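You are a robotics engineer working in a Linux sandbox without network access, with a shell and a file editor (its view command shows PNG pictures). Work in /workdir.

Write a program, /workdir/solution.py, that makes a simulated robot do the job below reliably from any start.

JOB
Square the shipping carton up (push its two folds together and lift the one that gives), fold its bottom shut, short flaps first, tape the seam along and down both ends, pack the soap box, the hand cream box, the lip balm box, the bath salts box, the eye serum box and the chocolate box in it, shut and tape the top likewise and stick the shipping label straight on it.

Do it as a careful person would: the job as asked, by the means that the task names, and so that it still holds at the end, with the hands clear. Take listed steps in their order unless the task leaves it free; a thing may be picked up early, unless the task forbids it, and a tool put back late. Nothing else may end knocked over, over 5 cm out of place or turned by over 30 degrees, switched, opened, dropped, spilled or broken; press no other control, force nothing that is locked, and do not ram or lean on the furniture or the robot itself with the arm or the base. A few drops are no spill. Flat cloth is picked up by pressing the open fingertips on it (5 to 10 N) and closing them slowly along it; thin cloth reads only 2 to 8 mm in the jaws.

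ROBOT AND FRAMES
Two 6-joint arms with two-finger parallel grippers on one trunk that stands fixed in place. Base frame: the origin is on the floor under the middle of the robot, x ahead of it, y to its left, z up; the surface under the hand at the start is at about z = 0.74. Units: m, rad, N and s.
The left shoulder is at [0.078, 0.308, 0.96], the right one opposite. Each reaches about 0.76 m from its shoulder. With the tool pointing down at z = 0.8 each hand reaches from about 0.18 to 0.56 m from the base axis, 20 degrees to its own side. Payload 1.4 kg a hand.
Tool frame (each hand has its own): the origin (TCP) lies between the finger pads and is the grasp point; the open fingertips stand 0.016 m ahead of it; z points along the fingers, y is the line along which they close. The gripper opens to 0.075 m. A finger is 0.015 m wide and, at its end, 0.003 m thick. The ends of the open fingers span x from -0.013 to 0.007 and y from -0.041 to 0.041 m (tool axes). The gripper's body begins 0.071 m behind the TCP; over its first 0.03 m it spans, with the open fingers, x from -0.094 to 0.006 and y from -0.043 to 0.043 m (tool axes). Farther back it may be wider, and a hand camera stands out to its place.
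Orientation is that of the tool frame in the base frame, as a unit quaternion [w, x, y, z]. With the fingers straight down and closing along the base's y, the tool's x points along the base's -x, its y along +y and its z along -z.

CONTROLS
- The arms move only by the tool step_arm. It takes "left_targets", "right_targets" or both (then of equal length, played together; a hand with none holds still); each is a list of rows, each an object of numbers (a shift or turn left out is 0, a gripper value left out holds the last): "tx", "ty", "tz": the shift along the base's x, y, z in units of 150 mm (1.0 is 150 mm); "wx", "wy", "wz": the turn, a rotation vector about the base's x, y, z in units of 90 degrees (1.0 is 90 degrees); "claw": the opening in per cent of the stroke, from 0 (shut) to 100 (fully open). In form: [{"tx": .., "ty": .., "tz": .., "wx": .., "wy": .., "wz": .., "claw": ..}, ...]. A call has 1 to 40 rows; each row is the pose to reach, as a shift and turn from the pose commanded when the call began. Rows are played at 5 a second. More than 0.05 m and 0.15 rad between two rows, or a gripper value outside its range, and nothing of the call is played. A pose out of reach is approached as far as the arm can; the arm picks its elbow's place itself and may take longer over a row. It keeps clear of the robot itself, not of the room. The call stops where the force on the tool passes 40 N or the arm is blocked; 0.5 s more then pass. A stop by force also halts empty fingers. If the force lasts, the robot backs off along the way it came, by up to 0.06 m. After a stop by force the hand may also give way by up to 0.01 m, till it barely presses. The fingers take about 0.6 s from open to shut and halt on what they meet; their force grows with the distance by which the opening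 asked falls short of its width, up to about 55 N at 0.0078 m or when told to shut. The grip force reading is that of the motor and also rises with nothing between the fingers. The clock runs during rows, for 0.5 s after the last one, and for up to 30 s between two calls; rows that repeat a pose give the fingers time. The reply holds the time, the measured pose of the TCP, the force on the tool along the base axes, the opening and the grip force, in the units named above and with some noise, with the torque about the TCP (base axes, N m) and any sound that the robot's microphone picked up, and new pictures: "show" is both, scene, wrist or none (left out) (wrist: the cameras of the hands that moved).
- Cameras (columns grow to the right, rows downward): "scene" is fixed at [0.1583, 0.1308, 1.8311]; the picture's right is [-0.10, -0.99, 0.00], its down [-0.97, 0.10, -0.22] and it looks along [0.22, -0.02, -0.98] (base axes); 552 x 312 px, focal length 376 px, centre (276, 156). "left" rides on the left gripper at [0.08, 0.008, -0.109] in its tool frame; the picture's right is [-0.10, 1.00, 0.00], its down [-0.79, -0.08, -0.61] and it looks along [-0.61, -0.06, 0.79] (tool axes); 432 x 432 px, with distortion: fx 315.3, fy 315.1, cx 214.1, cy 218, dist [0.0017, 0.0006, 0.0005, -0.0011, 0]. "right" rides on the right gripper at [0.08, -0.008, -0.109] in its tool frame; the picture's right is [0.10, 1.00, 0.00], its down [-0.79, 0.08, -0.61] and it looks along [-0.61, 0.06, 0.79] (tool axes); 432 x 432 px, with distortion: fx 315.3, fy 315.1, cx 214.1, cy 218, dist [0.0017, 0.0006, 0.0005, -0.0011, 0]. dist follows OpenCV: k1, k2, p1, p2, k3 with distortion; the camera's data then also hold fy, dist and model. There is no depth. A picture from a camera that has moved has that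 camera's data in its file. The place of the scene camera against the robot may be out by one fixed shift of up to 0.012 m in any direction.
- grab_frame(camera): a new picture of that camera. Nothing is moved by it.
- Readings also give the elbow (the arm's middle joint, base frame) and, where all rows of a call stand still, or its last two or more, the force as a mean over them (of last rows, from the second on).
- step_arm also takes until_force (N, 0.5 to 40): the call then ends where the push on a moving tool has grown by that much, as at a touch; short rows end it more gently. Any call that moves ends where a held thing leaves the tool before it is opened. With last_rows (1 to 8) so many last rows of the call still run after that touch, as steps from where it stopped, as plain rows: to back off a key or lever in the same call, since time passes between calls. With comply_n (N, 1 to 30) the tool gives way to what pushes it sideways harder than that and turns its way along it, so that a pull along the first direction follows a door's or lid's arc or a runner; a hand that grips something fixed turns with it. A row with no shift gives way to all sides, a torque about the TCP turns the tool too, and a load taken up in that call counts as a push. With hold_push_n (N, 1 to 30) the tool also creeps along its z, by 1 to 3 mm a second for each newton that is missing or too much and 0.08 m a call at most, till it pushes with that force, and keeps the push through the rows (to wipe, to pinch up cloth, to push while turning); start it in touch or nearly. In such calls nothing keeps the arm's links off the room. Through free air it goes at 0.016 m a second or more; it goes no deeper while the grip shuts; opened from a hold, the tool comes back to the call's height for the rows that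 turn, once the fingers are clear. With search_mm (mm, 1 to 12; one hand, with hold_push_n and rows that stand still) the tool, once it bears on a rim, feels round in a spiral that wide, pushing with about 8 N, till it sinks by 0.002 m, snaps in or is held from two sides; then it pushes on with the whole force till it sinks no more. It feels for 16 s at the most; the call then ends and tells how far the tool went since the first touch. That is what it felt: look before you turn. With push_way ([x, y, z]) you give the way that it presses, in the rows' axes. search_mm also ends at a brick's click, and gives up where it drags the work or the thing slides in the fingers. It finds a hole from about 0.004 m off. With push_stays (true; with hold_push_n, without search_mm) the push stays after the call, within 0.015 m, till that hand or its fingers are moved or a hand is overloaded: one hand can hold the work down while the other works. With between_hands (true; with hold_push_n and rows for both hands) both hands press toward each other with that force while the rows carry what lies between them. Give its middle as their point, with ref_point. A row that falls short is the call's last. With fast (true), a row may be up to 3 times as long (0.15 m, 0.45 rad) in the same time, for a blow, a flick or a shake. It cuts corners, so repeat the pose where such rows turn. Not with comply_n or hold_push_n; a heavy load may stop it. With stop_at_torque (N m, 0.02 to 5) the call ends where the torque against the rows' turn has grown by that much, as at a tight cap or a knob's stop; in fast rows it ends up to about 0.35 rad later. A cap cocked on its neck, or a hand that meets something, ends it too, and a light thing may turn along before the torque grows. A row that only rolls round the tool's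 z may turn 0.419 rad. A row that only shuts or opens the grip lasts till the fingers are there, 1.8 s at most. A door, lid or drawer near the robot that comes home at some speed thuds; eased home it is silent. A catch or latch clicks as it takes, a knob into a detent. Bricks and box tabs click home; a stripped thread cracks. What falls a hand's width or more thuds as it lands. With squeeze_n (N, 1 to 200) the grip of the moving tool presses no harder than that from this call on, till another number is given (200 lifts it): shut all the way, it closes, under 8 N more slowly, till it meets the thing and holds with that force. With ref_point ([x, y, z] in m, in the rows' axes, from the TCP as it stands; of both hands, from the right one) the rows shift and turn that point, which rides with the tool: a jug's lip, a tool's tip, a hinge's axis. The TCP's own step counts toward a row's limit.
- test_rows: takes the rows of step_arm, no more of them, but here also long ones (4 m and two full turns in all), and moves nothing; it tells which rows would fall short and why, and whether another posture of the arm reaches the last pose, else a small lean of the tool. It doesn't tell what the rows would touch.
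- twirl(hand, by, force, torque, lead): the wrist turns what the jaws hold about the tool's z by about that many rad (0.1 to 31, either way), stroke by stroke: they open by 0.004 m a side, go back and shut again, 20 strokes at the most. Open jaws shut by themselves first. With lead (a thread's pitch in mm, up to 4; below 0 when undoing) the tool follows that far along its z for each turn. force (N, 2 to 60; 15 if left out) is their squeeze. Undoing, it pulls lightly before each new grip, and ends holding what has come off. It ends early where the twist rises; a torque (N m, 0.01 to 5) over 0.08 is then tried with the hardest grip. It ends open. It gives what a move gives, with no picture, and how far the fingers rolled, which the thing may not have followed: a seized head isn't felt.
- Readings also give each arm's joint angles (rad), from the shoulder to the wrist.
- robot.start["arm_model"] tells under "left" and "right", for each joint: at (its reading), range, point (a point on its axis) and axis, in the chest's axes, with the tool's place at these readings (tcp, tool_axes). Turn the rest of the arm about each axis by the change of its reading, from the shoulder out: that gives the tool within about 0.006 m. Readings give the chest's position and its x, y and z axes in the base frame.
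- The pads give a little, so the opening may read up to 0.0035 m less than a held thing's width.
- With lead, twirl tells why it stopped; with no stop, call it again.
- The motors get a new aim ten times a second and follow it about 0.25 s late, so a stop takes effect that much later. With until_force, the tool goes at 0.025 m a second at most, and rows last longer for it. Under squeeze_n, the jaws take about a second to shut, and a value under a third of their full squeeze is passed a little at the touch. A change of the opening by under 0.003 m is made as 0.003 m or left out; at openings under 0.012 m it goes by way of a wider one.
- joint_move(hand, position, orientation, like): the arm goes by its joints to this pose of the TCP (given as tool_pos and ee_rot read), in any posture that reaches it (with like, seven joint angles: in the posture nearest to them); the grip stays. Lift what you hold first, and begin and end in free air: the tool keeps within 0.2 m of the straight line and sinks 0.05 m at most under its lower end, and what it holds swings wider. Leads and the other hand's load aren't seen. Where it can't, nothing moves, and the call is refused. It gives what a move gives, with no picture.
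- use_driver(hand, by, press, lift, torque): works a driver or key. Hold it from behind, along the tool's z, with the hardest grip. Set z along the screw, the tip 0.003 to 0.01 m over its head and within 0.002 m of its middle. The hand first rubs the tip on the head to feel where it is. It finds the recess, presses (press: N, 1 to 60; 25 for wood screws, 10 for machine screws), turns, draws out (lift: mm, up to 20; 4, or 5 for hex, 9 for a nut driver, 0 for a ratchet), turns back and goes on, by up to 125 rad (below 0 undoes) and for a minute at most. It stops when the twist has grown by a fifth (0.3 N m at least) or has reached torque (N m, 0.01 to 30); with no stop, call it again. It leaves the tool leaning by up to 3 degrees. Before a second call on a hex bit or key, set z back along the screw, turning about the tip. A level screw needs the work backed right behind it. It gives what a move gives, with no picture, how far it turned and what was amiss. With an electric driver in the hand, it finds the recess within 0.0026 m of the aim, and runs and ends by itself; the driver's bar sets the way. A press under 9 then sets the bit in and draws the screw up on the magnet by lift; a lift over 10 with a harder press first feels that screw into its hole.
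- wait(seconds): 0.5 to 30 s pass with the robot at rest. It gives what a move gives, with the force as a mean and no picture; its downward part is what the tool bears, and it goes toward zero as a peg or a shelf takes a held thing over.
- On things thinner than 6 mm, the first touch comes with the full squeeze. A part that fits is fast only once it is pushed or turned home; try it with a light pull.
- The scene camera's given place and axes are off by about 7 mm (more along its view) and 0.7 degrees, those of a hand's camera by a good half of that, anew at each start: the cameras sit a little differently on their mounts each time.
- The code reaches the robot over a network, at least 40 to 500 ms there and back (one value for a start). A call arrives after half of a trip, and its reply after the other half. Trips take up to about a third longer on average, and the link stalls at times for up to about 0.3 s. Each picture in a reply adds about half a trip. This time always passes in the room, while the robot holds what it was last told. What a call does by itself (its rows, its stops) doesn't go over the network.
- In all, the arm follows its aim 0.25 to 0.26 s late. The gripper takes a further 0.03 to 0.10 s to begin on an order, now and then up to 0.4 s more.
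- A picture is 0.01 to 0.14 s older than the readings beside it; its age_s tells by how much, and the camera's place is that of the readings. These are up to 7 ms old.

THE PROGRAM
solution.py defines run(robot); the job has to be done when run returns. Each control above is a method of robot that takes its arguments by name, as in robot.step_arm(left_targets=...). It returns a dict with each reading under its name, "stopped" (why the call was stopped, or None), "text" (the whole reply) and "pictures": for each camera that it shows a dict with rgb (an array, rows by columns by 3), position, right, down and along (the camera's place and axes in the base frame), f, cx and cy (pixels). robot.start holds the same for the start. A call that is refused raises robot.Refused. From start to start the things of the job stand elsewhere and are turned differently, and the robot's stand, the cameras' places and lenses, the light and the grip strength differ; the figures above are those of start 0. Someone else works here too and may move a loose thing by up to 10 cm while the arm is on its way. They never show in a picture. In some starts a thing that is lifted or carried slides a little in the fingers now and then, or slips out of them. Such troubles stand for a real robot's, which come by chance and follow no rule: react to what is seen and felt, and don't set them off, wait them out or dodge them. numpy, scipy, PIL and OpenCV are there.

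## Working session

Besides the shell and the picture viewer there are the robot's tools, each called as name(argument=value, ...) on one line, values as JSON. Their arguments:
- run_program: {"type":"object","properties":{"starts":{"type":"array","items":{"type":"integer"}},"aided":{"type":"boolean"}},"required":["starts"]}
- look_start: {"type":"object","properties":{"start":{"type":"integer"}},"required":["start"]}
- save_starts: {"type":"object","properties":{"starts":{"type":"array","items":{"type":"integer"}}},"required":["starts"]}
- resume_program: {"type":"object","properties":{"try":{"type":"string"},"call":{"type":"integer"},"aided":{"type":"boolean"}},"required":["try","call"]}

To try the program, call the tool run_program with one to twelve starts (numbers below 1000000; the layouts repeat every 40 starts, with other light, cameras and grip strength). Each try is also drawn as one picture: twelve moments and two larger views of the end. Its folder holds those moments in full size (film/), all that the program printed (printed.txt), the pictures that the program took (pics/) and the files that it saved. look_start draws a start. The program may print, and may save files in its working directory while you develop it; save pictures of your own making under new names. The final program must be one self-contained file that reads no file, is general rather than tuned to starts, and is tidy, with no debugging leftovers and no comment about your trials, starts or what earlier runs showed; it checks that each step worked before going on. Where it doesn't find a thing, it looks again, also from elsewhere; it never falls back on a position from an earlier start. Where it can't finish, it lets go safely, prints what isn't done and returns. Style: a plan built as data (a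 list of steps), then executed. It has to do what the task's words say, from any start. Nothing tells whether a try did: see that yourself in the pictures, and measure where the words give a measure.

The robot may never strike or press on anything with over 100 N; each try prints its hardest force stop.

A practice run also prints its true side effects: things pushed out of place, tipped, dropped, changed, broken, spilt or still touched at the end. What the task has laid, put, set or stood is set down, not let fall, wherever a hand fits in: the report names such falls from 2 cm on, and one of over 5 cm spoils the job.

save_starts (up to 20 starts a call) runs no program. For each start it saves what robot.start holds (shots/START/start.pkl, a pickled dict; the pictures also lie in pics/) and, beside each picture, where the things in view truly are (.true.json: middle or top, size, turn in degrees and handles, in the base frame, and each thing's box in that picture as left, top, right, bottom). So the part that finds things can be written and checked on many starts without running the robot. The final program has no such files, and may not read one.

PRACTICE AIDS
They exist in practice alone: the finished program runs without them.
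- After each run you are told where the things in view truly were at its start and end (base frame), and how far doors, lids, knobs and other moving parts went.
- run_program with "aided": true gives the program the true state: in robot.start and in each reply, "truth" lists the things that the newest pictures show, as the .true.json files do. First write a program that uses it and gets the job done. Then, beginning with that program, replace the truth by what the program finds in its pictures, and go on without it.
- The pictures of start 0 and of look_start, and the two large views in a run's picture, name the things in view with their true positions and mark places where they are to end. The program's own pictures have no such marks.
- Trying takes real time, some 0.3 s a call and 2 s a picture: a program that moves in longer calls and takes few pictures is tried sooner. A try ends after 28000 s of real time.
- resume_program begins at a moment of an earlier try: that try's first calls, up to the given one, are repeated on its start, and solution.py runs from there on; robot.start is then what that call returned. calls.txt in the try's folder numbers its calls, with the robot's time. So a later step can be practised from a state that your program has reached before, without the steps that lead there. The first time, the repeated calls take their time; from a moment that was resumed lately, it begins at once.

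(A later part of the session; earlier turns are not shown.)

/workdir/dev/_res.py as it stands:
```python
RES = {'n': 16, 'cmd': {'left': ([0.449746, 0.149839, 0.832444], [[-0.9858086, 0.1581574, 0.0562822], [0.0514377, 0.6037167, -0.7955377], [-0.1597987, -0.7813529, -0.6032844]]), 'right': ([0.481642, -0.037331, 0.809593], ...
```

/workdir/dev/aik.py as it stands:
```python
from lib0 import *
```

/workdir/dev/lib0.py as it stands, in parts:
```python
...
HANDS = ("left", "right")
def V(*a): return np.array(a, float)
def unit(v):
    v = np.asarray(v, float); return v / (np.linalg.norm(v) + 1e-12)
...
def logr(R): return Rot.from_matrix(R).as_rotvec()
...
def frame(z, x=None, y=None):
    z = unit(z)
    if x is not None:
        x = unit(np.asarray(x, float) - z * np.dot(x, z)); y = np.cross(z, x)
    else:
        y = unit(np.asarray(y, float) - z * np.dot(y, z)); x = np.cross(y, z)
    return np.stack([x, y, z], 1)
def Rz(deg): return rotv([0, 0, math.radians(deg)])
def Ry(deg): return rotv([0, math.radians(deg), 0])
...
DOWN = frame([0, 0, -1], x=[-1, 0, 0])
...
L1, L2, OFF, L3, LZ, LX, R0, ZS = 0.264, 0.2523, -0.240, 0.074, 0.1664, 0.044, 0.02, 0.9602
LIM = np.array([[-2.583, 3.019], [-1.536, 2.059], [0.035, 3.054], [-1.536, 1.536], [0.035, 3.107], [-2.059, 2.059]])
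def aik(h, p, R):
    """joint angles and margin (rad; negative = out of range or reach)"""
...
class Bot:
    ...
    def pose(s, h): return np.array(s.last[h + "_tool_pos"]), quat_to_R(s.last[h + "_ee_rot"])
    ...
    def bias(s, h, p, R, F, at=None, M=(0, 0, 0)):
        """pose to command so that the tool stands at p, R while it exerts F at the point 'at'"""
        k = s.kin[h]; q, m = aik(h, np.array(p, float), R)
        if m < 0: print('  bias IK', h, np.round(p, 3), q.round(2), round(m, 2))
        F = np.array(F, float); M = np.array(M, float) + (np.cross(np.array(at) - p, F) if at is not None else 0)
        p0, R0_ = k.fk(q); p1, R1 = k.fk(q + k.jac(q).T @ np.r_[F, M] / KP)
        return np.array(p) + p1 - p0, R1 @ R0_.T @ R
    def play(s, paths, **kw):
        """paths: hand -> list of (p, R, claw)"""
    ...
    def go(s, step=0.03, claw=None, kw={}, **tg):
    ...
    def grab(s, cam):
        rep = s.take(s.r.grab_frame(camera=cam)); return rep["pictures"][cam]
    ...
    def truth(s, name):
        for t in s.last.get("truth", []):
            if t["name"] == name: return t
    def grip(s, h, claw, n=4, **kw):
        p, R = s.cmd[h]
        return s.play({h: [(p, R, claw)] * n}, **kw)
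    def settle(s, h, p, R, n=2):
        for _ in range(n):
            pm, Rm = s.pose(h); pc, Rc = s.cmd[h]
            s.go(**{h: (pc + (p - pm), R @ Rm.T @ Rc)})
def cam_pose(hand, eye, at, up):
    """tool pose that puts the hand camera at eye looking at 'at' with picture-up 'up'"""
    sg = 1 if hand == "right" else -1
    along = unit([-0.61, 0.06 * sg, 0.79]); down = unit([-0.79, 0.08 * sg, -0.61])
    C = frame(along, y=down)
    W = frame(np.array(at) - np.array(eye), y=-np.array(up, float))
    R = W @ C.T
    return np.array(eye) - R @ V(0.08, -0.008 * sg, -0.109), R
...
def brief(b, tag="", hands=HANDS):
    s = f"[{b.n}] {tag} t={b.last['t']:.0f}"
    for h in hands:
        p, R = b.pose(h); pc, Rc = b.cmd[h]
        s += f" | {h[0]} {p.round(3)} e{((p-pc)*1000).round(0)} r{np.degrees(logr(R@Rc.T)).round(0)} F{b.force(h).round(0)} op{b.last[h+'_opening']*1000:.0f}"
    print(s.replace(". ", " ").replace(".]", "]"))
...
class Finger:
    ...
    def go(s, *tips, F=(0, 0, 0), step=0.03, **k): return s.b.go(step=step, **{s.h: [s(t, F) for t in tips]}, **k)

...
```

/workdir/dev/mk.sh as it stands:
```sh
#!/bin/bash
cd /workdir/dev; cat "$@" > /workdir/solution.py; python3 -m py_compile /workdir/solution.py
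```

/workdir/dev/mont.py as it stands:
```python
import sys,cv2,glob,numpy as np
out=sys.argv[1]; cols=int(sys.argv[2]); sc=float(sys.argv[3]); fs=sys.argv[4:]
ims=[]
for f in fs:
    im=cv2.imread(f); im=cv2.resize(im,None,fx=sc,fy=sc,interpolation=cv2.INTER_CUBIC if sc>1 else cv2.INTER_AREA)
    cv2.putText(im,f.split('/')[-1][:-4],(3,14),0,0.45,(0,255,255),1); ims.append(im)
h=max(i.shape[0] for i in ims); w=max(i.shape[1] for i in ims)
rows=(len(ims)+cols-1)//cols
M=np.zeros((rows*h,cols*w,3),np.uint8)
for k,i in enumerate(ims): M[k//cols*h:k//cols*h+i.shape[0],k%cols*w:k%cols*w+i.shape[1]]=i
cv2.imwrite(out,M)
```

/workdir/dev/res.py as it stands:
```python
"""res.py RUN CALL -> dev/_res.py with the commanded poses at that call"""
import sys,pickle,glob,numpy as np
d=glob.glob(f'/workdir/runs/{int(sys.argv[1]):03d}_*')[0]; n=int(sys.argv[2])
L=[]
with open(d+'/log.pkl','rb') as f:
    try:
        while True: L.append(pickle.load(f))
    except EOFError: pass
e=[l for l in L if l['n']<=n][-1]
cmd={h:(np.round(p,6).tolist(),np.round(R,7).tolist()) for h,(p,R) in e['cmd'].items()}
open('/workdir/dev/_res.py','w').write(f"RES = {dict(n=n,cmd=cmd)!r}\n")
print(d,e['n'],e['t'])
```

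```bash
cd /workdir/dev; cat r3.py; cat e3.py | head -60; ls ../runs/008*/pics ../runs/009*/pics ../runs/010*/pics ../runs/011*/pics | grep png | tr '\n' ' '
```

```text
from aik import *
def gunpose(c,sig,s,z,U,gam,rev,gu=-0.06):
    u=V(0,math.cos(math.radians(U)),math.sin(math.radians(U))); w=V(-1,0,0); Y=Rz(sig-90); G=Y@np.stack([u,np.cross(w,u),w],1)
    roller=V(c[0],c[1],z)+Y@V(0,s,0)
    return roller+G@(V(gu,-0.018,-0.004)-V(0.141,-0.05,0)), G@Ry(-gam)@(Rz(180) if rev else np.eye(3))@DOWN
def m(c,sig,s,z,Us,gam,rev): return max(aik('right',*gunpose(c,sig,s,z,U,gam,rev))[1] for U in Us)
for rev in (0,1):
  for gam in (-20,0,20,40,60):
    for c in ((0.34,0.0),(0.34,0.1),(0.42,0.0),(0.42,0.1),(0.5,0.05)):
        out=''
        for sig in range(45,226,15):
            base=min(min(m(c,sig,-0.126,zt-0.06,(-75,-85,-95),gam,rev),m(c,sig,-0.126,zt+0.013,(-75,-85,-95),gam,rev),m(c,sig,0,zt+0.013,(-80,-100,-120),gam,rev),m(c,sig,0.126,zt+0.013,(-80,-100,-120),gam,rev)) for zt in (0.845,0.917))
            air=min(m(c,sig,0.18,zt,(-55,),gam,rev) for zt in (0.845,0.917))
            wall=min(min(m(c,sig,0.126,zt-0.06,(U,),gam,rev) for U in (-165,-150)) for zt in (0.845,0.917))
            out+='  .  ' if base<0.03 else ' '+('T'+('a' if air>0.03 else '-')+('w' if wall>0.03 else '-'))+' '
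        if 'T' in out: print(rev,f'{gam:3d}',c,'\t',out)
print('\t\t\t',''.join(f'{s:4d} ' for s in range(45,226,15)))
def run(robot):
    b = Bot(robot)
    cx, cy = 0.385, 0.11
    RL = Rx(-8) @ DOWN; RR = Rx(8) @ DOWN
    def L(tip, F=(0, 0, 0)): return b.bias('left', np.array(tip) - 0.016 * RL[:, 2], RL, F, tip)
    def Rr(tip, F=(0, 0, 0)): return b.bias('right', np.array(tip) - 0.016 * RR[:, 2], RR, F, tip)
    b.go(left=L([cx, cy + 0.125, 0.85]), right=Rr([cx, cy - 0.272, 0.85]), claw=0)
    b.go(left=L([cx, cy + 0.125, 0.755]), right=Rr([cx, cy - 0.272, 0.76]))
    b.go(left=L([cx, cy + 0.125, 0.72]), step=0.005, kw=dict(until_force=3))
    b.go(right=Rr([cx, cy - 0.272, 0.72]), step=0.005, kw=dict(until_force=3)); brief(b, 'touch')
    zl = b.pose('left')[0][2] + 0.016 * RL[2, 2]; zr = b.pose('right')[0][2] + 0.016 * RR[2, 2]
    for F in (4, 12, 20, 28, 34):
        b.go(left=L([cx, cy + 0.116, zl], (0, -F, 0)), right=Rr([cx, cy - 0.264, zr + 0.001], (0, F, 0)), step=0.008); brief(b, F); snap(b, F, 'right')
    for dz in (0.01, 0.03):
        b.go(right=Rr([cx, cy - 0.264, zr + dz], (0, F, 0)), step=0.005); brief(b, F); snap(b, F, 'right')
    snap(b)
000_left.png 000_right.png 000_scene.png 007_scene.png 008_left.png 009_right.png 011_scene.png 013_scene.png 015_scene.png 016_left.png 017_right.png 019_scene.png 021_scene.png 023_scene.png 026_scene.png 000_left.png 000_right.png 000_scene.png 007_right.png 010_right.png 012_right.png 014_right.png 017_right.png 020_right.png 022_right.png 023_scene.png 000_left.png 000_right.png 000_scene.png 005_left.png 008_left.png 011_left.png 013_left.png 015_left.png 000_left.png 000_right.png 000_scene.png 005_left.png 010_left.png 012_left.png 014_scene.png 016_left.png 017_scene.png 019_left.png 020_scene.png 022_left.png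 023_scene.png 
```

```bash
cd /workdir; python3 dev/r3.py 2>&1 | head -40; ls runs/005*/pics runs/006*/pics runs/004*/pics runs/007*/pics| grep png | tr '\n' ' '; cat dev/e1.py | head -50; cat dev/e2.py
```

```text
0  20 (0.34, 0.0) 	   .    .   Ta-   .    .    .    .    .    .    .    .    .    .  
0  40 (0.34, 0.0) 	   .    .   Ta-   .    .    .    .    .    .    .    .    .    .  
1 -20 (0.42, 0.1) 	   .    .    .    .    .    .    .   T--  T--   .    .    .    .  
1 -20 (0.5, 0.05) 	   .    .    .    .    .    .   T-w  T--  T--   .    .    .    .  
1   0 (0.34, 0.0) 	   .    .   Ta-  Ta-  Ta-  Taw  Taw  Ta-  Ta-  Ta-  Ta-   .    .  
1   0 (0.34, 0.1) 	   .    .    .   Ta-  Ta-  Ta-  Taw  Taw  Ta-  Ta-  Ta-   .    .  
1   0 (0.42, 0.0) 	   .    .   Ta-  Ta-  Ta-  Taw  Taw  Ta-  Ta-  Ta-   .    .    .  
1   0 (0.42, 0.1) 	   .    .   Ta-  Ta-  Ta-  Ta-  Taw  Taw  Ta-  Ta-   .    .    .  
1   0 (0.5, 0.05) 	   .    .   Ta-  Ta-  Ta-  Taw  Taw  Taw  Ta-   .    .    .    .  
1  20 (0.34, 0.0) 	   .    .   Ta-  Ta-  Ta-  Taw  Taw  Taw  Taw  Ta-   .    .    .  
1  20 (0.34, 0.1) 	   .    .    .   Ta-  Ta-  Ta-  Ta-  Taw  Taw   .    .    .    .  
1  20 (0.42, 0.0) 	   .    .   Ta-  Ta-  Ta-  Taw  Taw  Taw  Ta-   .    .    .    .  
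1  20 (0.42, 0.1) 	   .    .    .    .   Ta-  Ta-  Taw  Taw   .    .    .    .    .  
1  20 (0.5, 0.05) 	   .    .    .   Ta-  Ta-  Ta-  Taw   .    .    .    .    .    .  
1  40 (0.34, 0.0) 	   .    .    .   Ta-  Ta-  Ta-  Ta-  Taw  Taw   .    .    .    .  
1  40 (0.34, 0.1) 	   .    .    .    .    .   Ta-  Ta-  Ta-   .    .    .    .    .  
1  40 (0.42, 0.0) 	   .    .    .   Ta-  Ta-  Ta-  Ta-   .    .    .    .    .    .  
1  60 (0.34, 0.0) 	   .    .    .    .    .   Ta-   .    .    .    .    .    .    .  
			   45   60   75   90  105  120  135  150  165  180  195  210  225 
000_left.png 000_right.png 000_scene.png 002_right.png 003_scene.png 005_right.png 007_right.png 010_right.png 012_right.png 015_right.png 017_right.png 019_right.png 022_right.png 024_right.png 000_left.png 000_right.png 000_scene.png 003_right.png 006_right.png 009_right.png 011_right.png 014_right.png 016_right.png 018_right.png 021_right.png 022_scene.png 024_scene.png 028_left.png 030_left.png 000_left.png 000_right.png 000_scene.png 004_right.png 006_right.png 009_right.png 011_right.png 014_right.png 016_right.png 019_right.png 021_right.png 022_scene.png 024_scene.png 028_left.png 030_left.png 032_left.png 000_left.png 000_right.png 000_scene.png 003_left.png 004_right.png 009_scene.png 010_left.png 011_right.png 013_scene.png 015_scene.png 017_scene.png 018_left.png 019_right.png 021_scene.png 023_scene.png 025_scene.png 028_scene.png def run(robot):
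    b = Bot(robot)
    print([k for k in dir(robot) if not k.startswith('_')])
    b.show()
    rep = b.go(right=(V(0.42, 0.03, 0.99), Ry(-60) @ DOWN), left=(V(0.25, 0.5, 1.0), DOWN)); b.show()
    print(rep.keys()); print(rep['text'])
    b.grab('right'); b.grab('scene')
    b.go(right=(V(0.50, 0.08, 1.03), Ry(-50) @ DOWN)); b.show(); b.grab('right')
    b.go(right=(V(0.50, 0.0, 1.03), Ry(-50) @ DOWN)); b.show(); b.grab('right')
    b.go(right=(V(0.50, 0.05, 0.93), Ry(-50) @ DOWN)); b.show(); b.grab('right')
    b.go(right=(V(0.42, -0.24, 0.95), DOWN)); b.show(); b.grab('right')
    b.go(right=(V(0.45, -0.24, 0.87), DOWN)); b.show(); b.grab('right')
    b.go(right=(V(0.50, -0.24, 0.86), DOWN)); b.show(); b.grab('right')
    b.go(right=(V(0.36, -0.24, 0.86), DOWN)); b.show(); b.grab('right')
    b.go(right=(V(0.36, -0.46, 0.90), DOWN)); b.show(); b.grab('right')
    b.go(right=(V(0.30, -0.46, 0.84), Ry(-30)@DOWN)); b.show(); rep=b.grab('right')
    print(b.last.get('truth'))
def run(robot):
    b = Bot(robot); r = ['right']
    c = V(0.391, -0.177, 0.769); G = Rz(-7); h = V(0.296, -0.184, 0.769)
    head = c + G @ V(0.13, -0.03, 0)
    b.go(right=(V(0.40, -0.25, 0.95), DOWN))
    for yaw, off, z in ((0, 0.0, 0.83), (60, 0.03, 0.83), (-60, 0.03, 0.83)):
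        R = Ry(-12) @ Rz(yaw) @ DOWN
        p = head + R @ V(-off, 0, 0); p[2] = z
        b.go(right=(p, R)); b.show('', r); b.grab('right')
    R = G @ Ry(-20) @ DOWN
    b.go(right=[(h + V(0, 0, 0.12), R)]); b.grab('right')
    b.go(right=[(h + V(0, 0, 0.04), R)]); b.grab('right')
    b.go(right=[(h + G @ V(0.015, 0, -0.004), R)], step=0.01); b.show('', r); b.grab('right')
    b.grip('right', 0); b.show('', r); b.grab('right')
    p = b.cmd['right'][0]
    b.go(right=[(p + V(0, 0, 0.12), R)], step=0.015); b.show('', r); b.grab('right'); b.grab('scene'); print(b.truth('blue tape gun'))
    R2 = Rz(80) @ R
    b.go(right=[(V(0.36, -0.16, 0.90), R2)], step=0.02); b.show('', r); b.grab('scene'); print(b.truth('blue tape gun'))
    b.go(left=[(V(0.36, 0.2, 0.98), DOWN)]); 
    b.go(left=[(V(0.40, 0.10, 0.98), Ry(-10)@Rz(-90) @ DOWN)]); b.grab('left'); print(b.truth('blue tape gun'))
    b.go(left=[(V(0.40, 0.14, 0.95), Rz(-90) @Ry(-25)@ DOWN)]); b.grab('left')
    b.go(left=[(V(0.40, 0.16, 0.88), Rz(-90) @Ry(-45)@ DOWN)]); b.grab('left'); print(b.truth('blue tape gun')); b.show()
```

```bash
cd /workdir; python3 dev/mont.py pics/m.png 3 1 runs/006*/pics/{003_right,006_right,009_right,028_left,030_left,021_right}.png; python3 dev/mont.py pics/m2.png 2 1.6 runs/004*/pics/{002_right,005_right,007_right,010_right}.png
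```

```text
[ WARN:0@0.007] global loadsave.cpp:275 findDecoder imread_('runs/006*/pics/003_right.png'): can't open/read file: check file path/integrity
Traceback (most recent call last):
  File "/workdir/dev/mont.py", line 5, in <module>
    im=cv2.imread(f); im=cv2.resize(im,None,fx=sc,fy=sc,interpolation=cv2.INTER_CUBIC if sc>1 else cv2.INTER_AREA)
                         ~~~~~~~~~~^^^^^^^^^^^^^^^^^^^^^^^^^^^^^^^^^^^^^^^^^^^^^^^^^^^^^^^^^^^^^^^^^^^^^^^^^^^^^^^
cv2.error: OpenCV(4.12.0) /io/opencv/modules/imgproc/src/resize.cpp:4208: error: (-215:Assertion failed) !ssize.empty() in function 'resize'
```

View /workdir/pics/m.png

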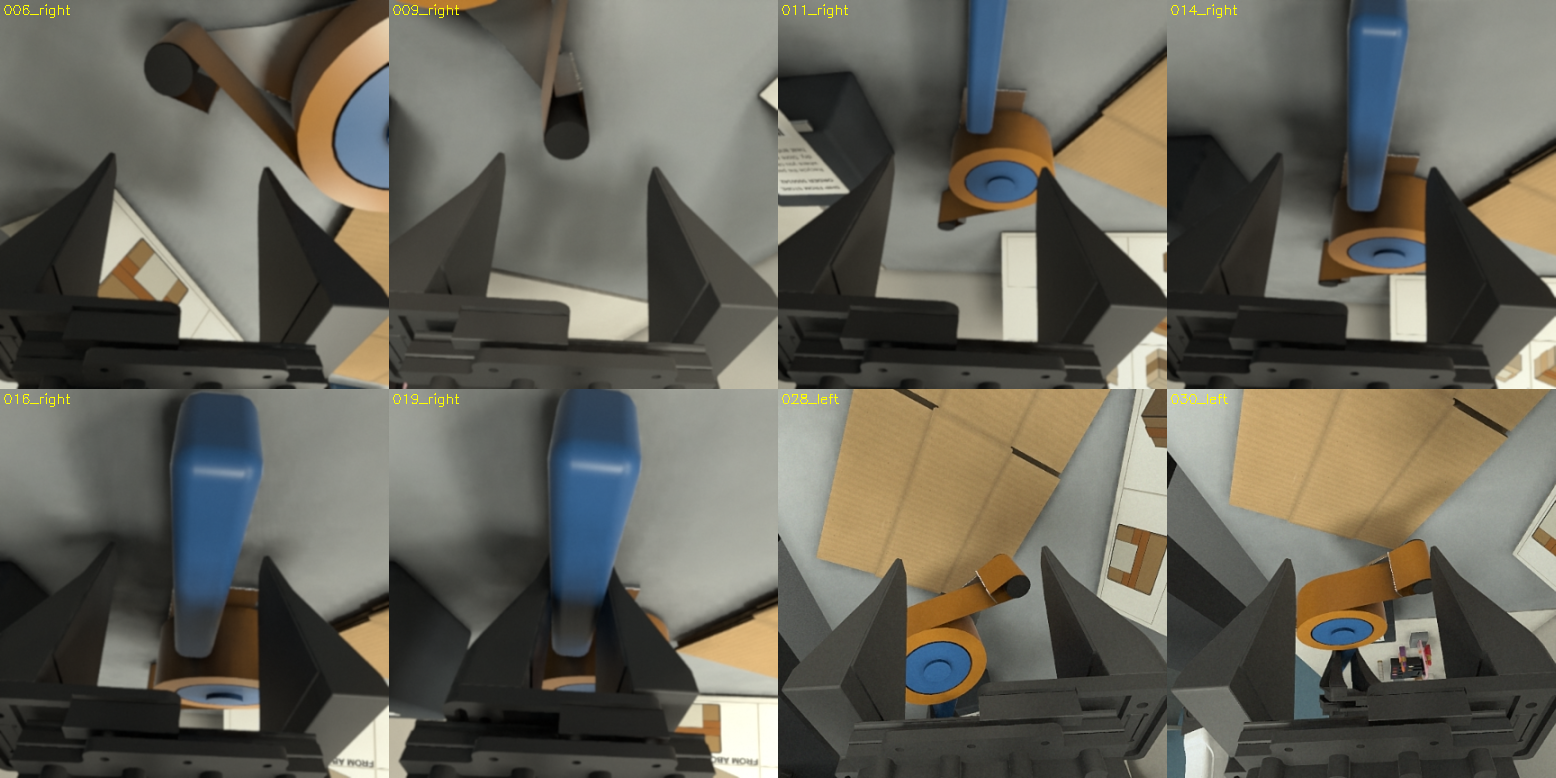

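View /workdir/pics/m2.png

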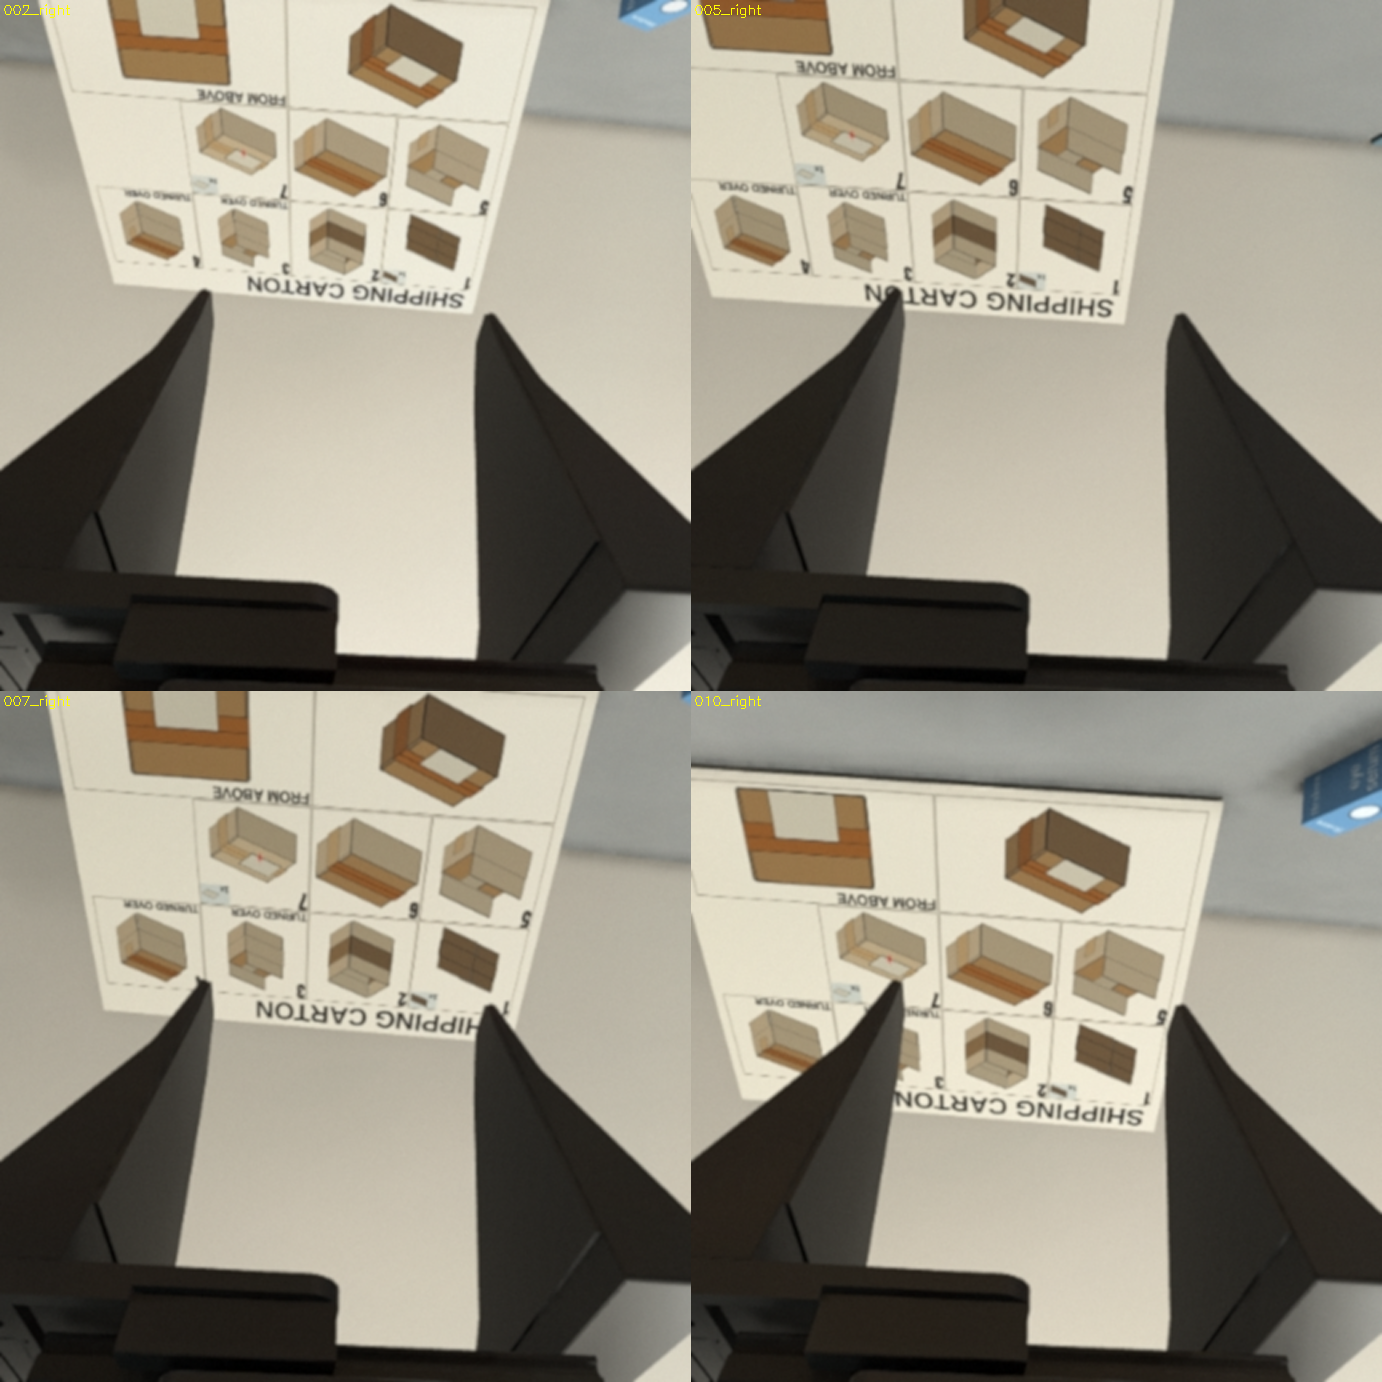

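```bash
cd /workdir/dev; cat >> lib0.py <<'E'
def afk(h, q):
    sg = 1 if h == 'right' else -1
    az = q[0] * sg; phi = math.pi - q[1] - q[2] - q[3]; b = (math.pi / 2 - q[4]) * sg; c = q[5] * sg
    er = V(math.cos(az), math.sin(az), 0); et = V(-er[1], er[0], 0); ez = V(0, 0, 1)
    z = math.cos(b) * (math.sin(phi) * er - math.cos(phi) * ez) + math.sin(b) * et
    x0 = -(math.cos(phi) * er + math.sin(phi) * ez); x = math.cos(c) * x0 + math.sin(c) * np.cross(z, x0)
    e = q[2] + OFF
    r = R0 + L1 * math.sin(q[1]) + L2 * math.sin(q[1] + e) + L3 * math.sin(phi); hh = L1 * math.cos(q[1]) + L2 * math.cos(q[1] + e) - L3 * math.cos(phi)
    return V(0.06, -0.3 * sg, ZS) + r * er + hh * ez + LZ * z + LX * x, np.stack([x, np.cross(z, x), z], 1)
def jline(h, a, b, step=0.035, rstep=0.12, claw=None):
    qa, qb = aik(h, *a)[0], aik(h, *b)[0]
    for n in range(1, 200):
        P = [afk(h, qa + (qb - qa) * k / n) for k in range(n + 1)]
        if all(np.linalg.norm(u[0] - v[0]) < step and np.linalg.norm(logr(u[1] @ v[1].T)) < rstep for u, v in zip(P, P[1:])): break
    return [(p, R, claw) for p, R in P[1:-1]] + [(b[0], b[1], claw)]
def jgo(b, claw=None, **tg):
    return b.play({h: jline(h, b.cmd[h], t, claw=claw) for h, t in tg.items()})
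ROLLER = V(0.141, -0.05, 0); GRIP = V(-0.06, -0.018, -0.004); COM = V(0.01, 0, 0)
def gunR(U, sig=90):
    u = V(0, math.cos(math.radians(U)), math.sin(math.radians(U))); w = V(-1, 0, 0)
    return Rz(sig - 90) @ np.stack([u, np.cross(w, u), w], 1)
class Gun:
    def __init__(s, b, T, grip=GRIP): s.b, s.T, s.g = b, T, grip
    def __call__(s, at, G, ref=ROLLER, F=(0, 0, 0), wt=4.6):
        o = np.array(at) - G @ ref; p = o + G @ s.g; F = np.array(F, float); W = V(0, 0, wt)
        return s.b.bias('right', p, G @ s.T, F + W, M=np.cross(o + G @ COM - p, W) + np.cross(np.array(at) - p, F))
    def at(s, ref=ROLLER):
        p, R = s.b.pose('right'); return p + R @ s.T.T @ (ref - s.g)
E
cat > e11.py <<'E'
def run(robot):
    b = Bot(robot)
    c0 = V(0.509, -0.253, 0.769); G0 = Rz(5); up = V(0, 0, 1)
    T = Ry(-10) @ DOWN; g1 = V(-0.075, -0.018, -0.004)
    p = c0 + G0 @ g1
    b.go(right=[(p + 0.1 * up, G0 @ T), (p + 0.03 * up, G0 @ T)], claw=70)
    b.go(right=(p, G0 @ T), step=0.01); b.grip('right', 0); brief(b, 'grip', ['right'])
    gun = Gun(b, T, g1)
    G1 = Rz(-35); c1 = V(0.36, -0.22, 0.769); O = V(0, 0, 0)
    b.go(right=[gun(c0 + 0.005 * up, G0, O), gun(c0 + 0.03 * up, G0, O), gun(c1 + 0.03 * up, G1, O)], step=0.015); brief(b, 'moved', ['right'])
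    b.go(right=[gun(c1 + 0.002 * up, G1, O), gun(c1, G1, O, wt=0)], step=0.006); b.grip('right', 70)
    b.go(right=(b.cmd['right'][0] + 0.12 * up, None)); b.grab('scene'); t = b.truth('blue tape gun'); print(t)
    c1 = V(*t['centre']); G1 = Rz(t['yaw'])
    T = Rz(180) @ DOWN; p = c1 + G1 @ GRIP
    print(aik('right', p, G1 @ T))
    jgo(b, right=(p + 0.12 * up, G1 @ T)); b.grab('right')
    b.go(right=(p + 0.02 * up, G1 @ T)); b.go(right=(p, G1 @ T), step=0.01); b.settle('right', p, G1 @ T, 1); b.grip('right', 0); brief(b, 'grip', ['right']); b.grab('right')
    gun = Gun(b, T)
    b.go(right=[gun(c1 + 0.005 * up, G1, O), gun(c1 + 0.2 * up + V(-0.03, 0.1, 0), G1, O)], step=0.02); b.grab('right')
    jgo(b, right=gun(V(0.47, -0.08, 0.83), gunR(-100))); brief(b, 'up', ['right']); b.grab('right'); print(gun.at())
    jgo(b, left=cam_pose('left', V(0.40, 0.2, 0.95), V(0.47, -0.08, 0.8), V(0, 0, -1))); b.grab('left'); b.grab('scene'); print(b.truth('blue tape gun'))
E
cat > t0.py <<'E'
exec(open('lib0.py').read())
rng=np.random.default_rng(0)
for h in HANDS:
  for i in range(3):
    q=LIM[:,0]*0.4+LIM[:,1]*0.6+rng.normal(size=6)*0.3; q[0]=0.3
    print(np.abs(aik(h,*afk(h,q))[0]-q).max())
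print(aik('left',*cam_pose('left', V(0.40, 0.2, 0.95), V(0.47, -0.08, 0.8), V(0, 0, -1))), cam_pose('left', V(0.40, 0.2, 0.95), V(0.47, -0.08, 0.8), V(0, 0, -1)))
G1=Rz(-35);c1=V(0.36,-0.22,0.769)
print(aik('right',c1+G1@GRIP,G1@Rz(180)@DOWN))
G=gunR(-100); print(aik('right',V(0.47,-0.08,0.83)+G@(GRIP-ROLLER),G@Rz(180)@DOWN))
G=gunR(-100); print(aik('right',V(0.47,-0.08,0.76)+G@(GRIP-ROLLER),G@Rz(180)@DOWN))
E
python3 t0.py
```

```text
2.7755575615628914e-16
3.3306690738754696e-16
6.661338147750939e-16
2.220446049250313e-16
1.1102230246251565e-15
8.881784197001252e-16
(array([ 0.4682329 ,  0.49588622,  1.58551505,  0.76855461,  1.2479082 , -0.71021698]), np.float64(0.7674453923441815)) (array([0.42863718, 0.08488216, 0.88463338]), array([[-0.31591272,  0.94349189,  0.10011095],
       [ 0.85265299,  0.32859839, -0.40620928],
       [-0.41615146, -0.04296678, -0.90827959]]))
(array([ 0.54835313,  0.29275788,  2.48418293,  0.36465185,  1.57079633, -1.98237429]), np.float64(0.07662571373052529))
(array([ 0.75079224,  0.14411173,  2.27714037, -0.85045578,  2.32158857, -0.17453293]), np.float64(0.6855442220891041))
(array([ 0.75079224,  0.35570963,  2.37579729, -1.1607106 ,  2.32158857, -0.17453293]), np.float64(0.3752894048985156))
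```

```bash
cd /workdir/dev; sed -i 's/G1 = Rz(-35); c1/G1 = Rz(-42); c1/; s/V(0.40, 0.2, 0.95), V(0.47, -0.08, 0.8)/V(0.33, 0.17, 0.92), V(0.50, -0.08, 0.78)/' e11.py; ./mk.sh lib0.py e11.py
```

```text
(no output)
```

run_program(starts=[13], aided=true)

```text
start 13: the program ran to its end; ended at 39 s after 22 calls; force stops 0; side effects: order gun is still touched; picture: runs/023_start13/film.png
truly, at the start (base frame, m): shipping carton middle [0.485, 0.11, 0.742], turned -90.0 degrees; soap box middle [0.39, 0.31, 0.754], turned -86.0 degrees; shipping carton inside top [0.443, 0.11, 0.818], turned -90.0 degrees; hand cream box middle [0.39, 0.405, 0.755], turned -95.0 degrees; lip balm box middle [0.512, 0.31, 0.752], turned -93.0 degrees; bath salts box middle [0.512, 0.405, 0.756], turned -84.0 degrees; eye serum box middle [0.634, 0.31, 0.756], turned -88.0 degrees; chocolate box middle [0.634, 0.405, 0.751], turned -94.0 degrees; shipping label middle [0.47, -0.41, 0.815], turned -90.0 degrees; shipping carton back bottom flap middle [0.399, -0.04, 0.751], turned to 0.0 degrees (shut 90.0, open 0.0); shipping carton front bottom flap middle [0.399, 0.11, 0.742], turned to 0.0 degrees (shut 90.0, open 0.0); shipping carton left bottom flap middle [0.403, 0.145, 0.748], turned to 0.0 degrees (shut 90.0, open 0.0); shipping carton back wall middle [0.485, -0.04, 0.751], turned to 178.0 degrees (shut 90.0, open 0.0); shipping carton left wall middle [0.485, 0.145, 0.748], turned to 2.0 degrees (shut 90.0, open 0.0); shipping carton back top flap middle [0.571, -0.04, 0.751], turned to 0.0 degrees (shut 90.0, open 0.0); shipping carton front top flap middle [0.571, 0.11, 0.742], turned to 0.0 degrees (shut 90.0, open 0.0)
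truly, at the end (base frame, m): shipping carton middle [0.485, 0.11, 0.742], turned -90.0 degrees; shipping carton inside top [0.443, 0.11, 0.818], turned -90.0 degrees; hand cream box middle [0.39, 0.405, 0.755], turned -95.0 degrees; eye serum box middle [0.634, 0.31, 0.756], turned -88.0 degrees; chocolate box middle [0.634, 0.405, 0.751], turned -94.0 degrees; shipping label middle [0.47, -0.41, 0.815], turned -90.0 degrees; blue tape gun middle [0.476, -0.107, 0.977], turned -92.0 degrees; shipping carton front bottom flap middle [0.399, 0.11, 0.742], turned to 0.0 degrees (shut 90.0, open 0.0); shipping carton left bottom flap middle [0.403, 0.145, 0.748], turned to 0.0 degrees (shut 90.0, open 0.0); shipping carton left wall middle [0.485, 0.145, 0.748], turned to 2.0 degrees (shut 90.0, open 0.0); shipping carton back bottom flap middle [0.399, -0.04, 0.751], turned to 0.0 degrees (shut 90.0, open 0.0); shipping carton back wall middle [0.485, -0.04, 0.751], turned to 178.0 degrees (shut 90.0, open 0.0); shipping carton front top flap middle [0.571, 0.11, 0.742], turned to 0.0 degrees (shut 90.0, open 0.0); shipping carton left top flap middle [0.567, 0.145, 0.748], turned to 0.0 degrees (shut 90.0, open 0.0); shipping carton back top flap middle [0.571, -0.04, 0.751], turned to 0.0 degrees (shut 90.0, open 0.0); carton leaflet middle [0.834, 0.035, 0.873], turned -90.0 degrees
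truly, parts that move: shipping carton back bottom flap turns from 90 (shut) to 0 (open) degrees: 0 at the start, 0 to 0 on the way, 0 at the end; shipping carton front bottom flap turns from 90 (shut) to 0 (open) degrees: 0 at the start, 0 to 0 on the way, 0 at the end; shipping carton left bottom flap turns from 90 (shut) to 0 (open) degrees: 0 at the start, 0 to 0 on the way, 0 at the end; shipping carton back wall turns from 90 (shut) to 0 (open) degrees: 178 at the start, 178 to 178 on the way, 178 at the end; shipping carton left wall turns from 90 (shut) to 0 (open) degrees: 2 at the start, 2 to 2 on the way, 2 at the end; shipping carton back top flap turns from 90 (shut) to 0 (open) degrees: 0 at the start, 0 to 0 on the way, 0 at the end; shipping carton front top flap turns from 90 (shut) to 0 (open) degrees: 0 at the start, 0 to 0 on the way, 0 at the end; shipping carton right bottom flap turns from 90 (shut) to 0 (open) degrees: -0 at the start, -0 to -0 on the way, -0 at the end
[3] grip t=6 | r [ 0.437 -0.278  0.766] e[ 1 -1  1] r[-0 -0 -0] F[-0 -0  1] op22
[4] moved t=10 | r [ 0.295 -0.176  0.795] e[-12   6  -6] r[2 3 2] F[ 1  2 -5] op22
{'name': 'blue tape gun', 'centre': [0.362, -0.213, 0.769], 'size': [0.307, 0.125, 0.058], 'yaw': -37.0, 'tilt': 0, 'foot_top_z': [0.74, 0.798], 'handles': [[0.276, -0.171, 0.769]]}
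(array([ 0.57618035,  0.31622694,  2.44788161,  0.37748411,  1.57079633, -1.91964048]), np.float64(0.13935952222491776))
[14] grip t=27 | r [ 0.304 -0.191  0.764] e[ 1 -0  3] r[-0 -0 -0] F[-0 -0  3] op22
[18] up t=36 | r [ 0.474 -0.073  1.04 ] e[ -3   1 -28] r[-3  4  1] F[ 2  2 -4] op22
[ 0.47243271 -0.07339465  0.83613226]
{'name': 'blue tape gun', 'centre': [0.476, -0.107, 0.977], 'size': [0.307, 0.125, 0.058], 'yaw': -92.0, 'tilt': 89, 'foot_top_z': [0.812, 1.142], 'handles': [[0.476, -0.066, 1.063]]}
```

```bash
cd /workdir; python3 dev/mont.py pics/m.png 3 1 $(ls runs/023*/pics/*.png | tail -6) ; ls runs/023*/pics/*.png | tail -7
```

```text
runs/023_start13/pics/010_scene.png
runs/023_start13/pics/013_right.png
runs/023_start13/pics/019_right.png
runs/023_start13/pics/021_right.png
runs/023_start13/pics/024_right.png
runs/023_start13/pics/026_left.png
runs/023_start13/pics/027_scene.png
```

View /workdir/pics/m.png

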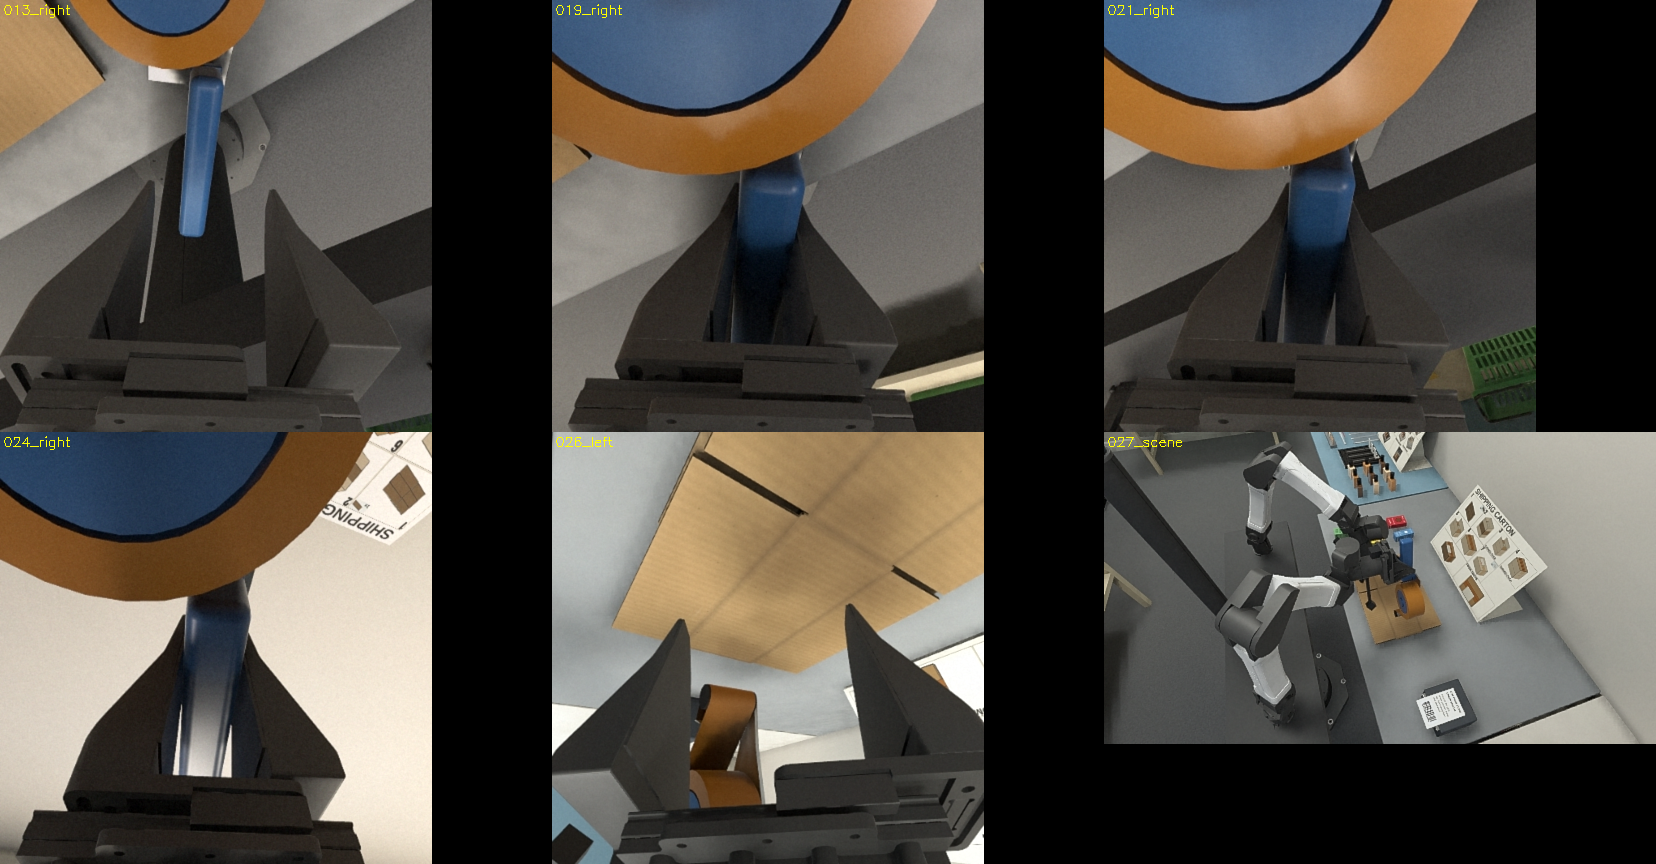

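View /workdir/runs/023_start13/film/11_39s.png

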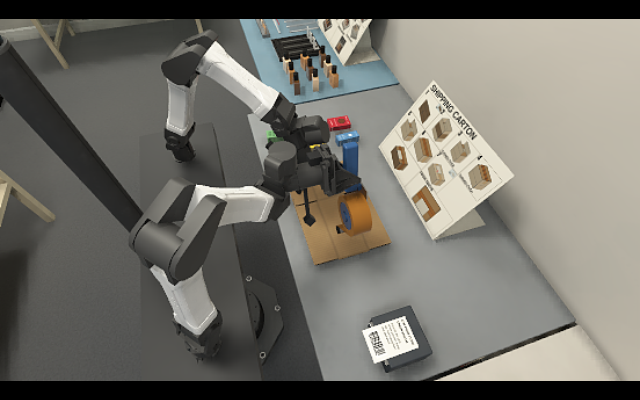

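```bash
cd /workdir/dev; tail -3 ../runs/023*/calls.txt; python3 res.py 23 22; cat >> lib0.py <<'E'
def look_pose(hand, eye, at, up=(0, 0, -1), off=20):
    sg = 1 if hand == "right" else -1
    along = unit([-0.61, 0.06 * sg, 0.79]); down = unit([-0.79, 0.08 * sg, -0.61]); a = math.radians(off)
    C = frame(along * math.cos(a) - down * math.sin(a), y=down)
    R = frame(np.array(at) - np.array(eye), y=-np.array(up, float)) @ C.T
    return np.array(eye) - R @ V(0.08, -0.008 * sg, -0.109), R
E
cat > e12.py <<'E'
def run(robot):
    b = Bot(robot); gun = Gun(b, Rz(180) @ DOWN); r = ['right']
    jgo(b, left=look_pose('left', V(0.29, 0.14, 0.88), V(0.47, -0.05, 0.77)), claw=100); b.grab('left')
    z = 0.765; U = -110
    def st(tag, *ps, step=0.01):
        b.go(right=list(ps), step=step); brief(b, tag, r); print('   roller', gun.at().round(3)); b.grab('left'); t = b.truth('shipping carton'); print('   ', t and t['centre'], t and t['yaw'])
    st('hover', gun(V(0.47, -0.12, z + 0.015), gunR(U)), step=0.02)
    st('press', gun(V(0.47, -0.12, z), gunR(U), F=(0, 0, -6)), step=0.005)
    st('roll', gun(V(0.47, -0.07, z), gunR(U), F=(0, 1, -6)))
    st('roll', gun(V(0.47, -0.0, z), gunR(U), F=(0, 1, -6)))
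    st('lift', gun(V(0.47, 0.02, z + 0.015), gunR(U), F=(0, 1, 0)))
    st('down', gun(V(0.47, 0.03, z), gunR(-90), F=(0, 1, -3)))
    for U in (-70, -55, -40, -25):
        st(U, gun(V(0.47, 0.035, z), gunR(U), F=(0, 2, -2)))
    st('up', gun(V(0.47, 0.05, z + 0.05), gunR(-60)))
    b.grab('scene')
E
cat > t0.py <<'E'
exec(open('lib0.py').read())
P=look_pose('left', V(0.29, 0.14, 0.88), V(0.47, -0.05, 0.77)); print(P, aik('left',*P))
for U in (-110,-70,-55,-40,-25):
  G=gunR(U); print(aik('right',V(0.47,0.03,0.765)+G@(GRIP-ROLLER),G@Rz(180)@DOWN))
E
python3 t0.py; ./mk.sh _res.py lib0.py e12.py
```

```text
20 38.7 s step_arm
21 38.8 s grab_frame
22 38.9 s grab_frame
/workdir/runs/023_start13 20 38.7
(array([0.38280516, 0.04183829, 0.87017749]), array([[-0.51751589,  0.67847483,  0.52139161],
       [ 0.40132689,  0.73061677, -0.55239103],
       [-0.75572087, -0.07662266, -0.65039598]])) (array([ 0.61777225,  0.17696695,  2.31950005, -0.20795254,  1.42195507, -0.02770392]), np.float64(0.7344999510069621))
(array([ 0.99776462,  0.68302923,  1.80859102, -0.92082392,  2.56856095, -0.34906585]), np.float64(0.5384390525659382))
(array([ 0.71765052,  0.41589119,  2.43358434, -1.2786792 ,  2.28844685,  0.34906585]), np.float64(0.2573207977855372))
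(array([ 0.58293656,  0.51990647,  2.57466444, -1.52377459,  2.15373289,  0.61086524]), np.float64(0.01222541075981698))
(array([ 0.45700181,  0.76706962,  2.6197115 , -1.8159848 ,  2.02779814,  0.87266463]), np.float64(-0.27998479721492076))
(array([ 0.36435628,  1.08241803,  2.54803319, -2.0596549 ,  1.9351526 ,  1.13446401]), np.float64(-0.5236549011339435))
```

```bash
cd /workdir/dev; cat > e12.py <<'E'
def run(robot):
    b = Bot(robot); gun = Gun(b, Rz(180) @ DOWN); r = ['right']
    jgo(b, left=look_pose('left', V(0.34, 0.17, 0.86), V(0.56, -0.08, 0.77), off=8), claw=100); b.grab('left')
    z = 0.765; U = -100; x = 0.57
    def st(tag, *ps, step=0.01):
        b.go(right=list(ps), step=step); brief(b, tag, r); b.grab('left'); t = b.truth('shipping carton'); print('   roller', gun.at().round(3), t and t['centre'], t and t['yaw'])
    st('hover', gun(V(x, -0.135, z + 0.015), gunR(U)), step=0.02)
    st('press', gun(V(x, -0.135, z), gunR(U), F=(0, 0, -6)), step=0.005)
    st('roll', gun(V(x, -0.09, z), gunR(U), F=(0, 1, -6)))
    st('roll', gun(V(x, -0.05, z), gunR(U), F=(0, 1, -6)))
    st('lift', gun(V(x, -0.03, z + 0.015), gunR(U), F=(0, 1, 0)))
    st('down', gun(V(x, -0.02, z), gunR(-90), F=(0, 1, -3)))
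    for U in (-70, -55, -40, -28):
        st(U, gun(V(x, -0.015, z), gunR(U), F=(0, 2, -2)))
    st('up', gun(V(x, 0.0, z + 0.05), gunR(-60)))
    b.grab('scene')
E
cat > t0.py <<'E'
exec(open('lib0.py').read())
P=look_pose('left', V(0.34, 0.17, 0.86), V(0.56, -0.08, 0.77), off=8); print(P, aik('left',*P))
for U in (-100,-70,-55,-40,-28):
  G=gunR(U); print(aik('right',V(0.57,-0.015,0.765)+G@(GRIP-ROLLER),G@Rz(180)@DOWN))
E
python3 t0.py; ./mk.sh _res.py lib0.py e12.py
```

```text
(array([0.42838853, 0.06934954, 0.83995122]), array([[-0.53909729,  0.70112072,  0.4666946 ],
       [ 0.46172134,  0.70944264, -0.53245145],
       [-0.70440579, -0.07156028, -0.706181  ]])) (array([ 0.47664086,  0.35786144,  2.16534404, -0.1324376 ,  1.30882316, -0.16948756]), np.float64(0.8886559623877375))
(array([ 0.70544522,  0.66937094,  1.80498239, -0.90355701,  2.27624154, -0.17453293]), np.float64(0.6324429947534264))
(array([ 0.4574951 ,  0.55724487,  2.16866374, -1.15511228,  2.02829143,  0.34906585]), np.float64(0.3808877216927884))
(array([ 0.32793682,  0.64115891,  2.26598927, -1.33635186,  1.89873315,  0.61086524]), np.float64(0.19964814351293647))
(array([ 0.21731277,  0.81853051,  2.28516406, -1.53289824,  1.7881091 ,  0.87266463]), np.float64(0.0031017569214826235))
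(array([ 0.15314905,  1.00533252,  2.23784462, -1.67238081,  1.72394537,  1.08210414]), np.float64(-0.13638081326087348))
```

```bash
cd /workdir/dev; sed -i 's/V(0.34, 0.17, 0.86)/V(0.37, 0.22, 0.85)/; s/(-70, -55, -40, -28)/(-70, -58, -48, -38)/' e12.py; ./mk.sh _res.py lib0.py e12.py
```

```text
(no output)
```

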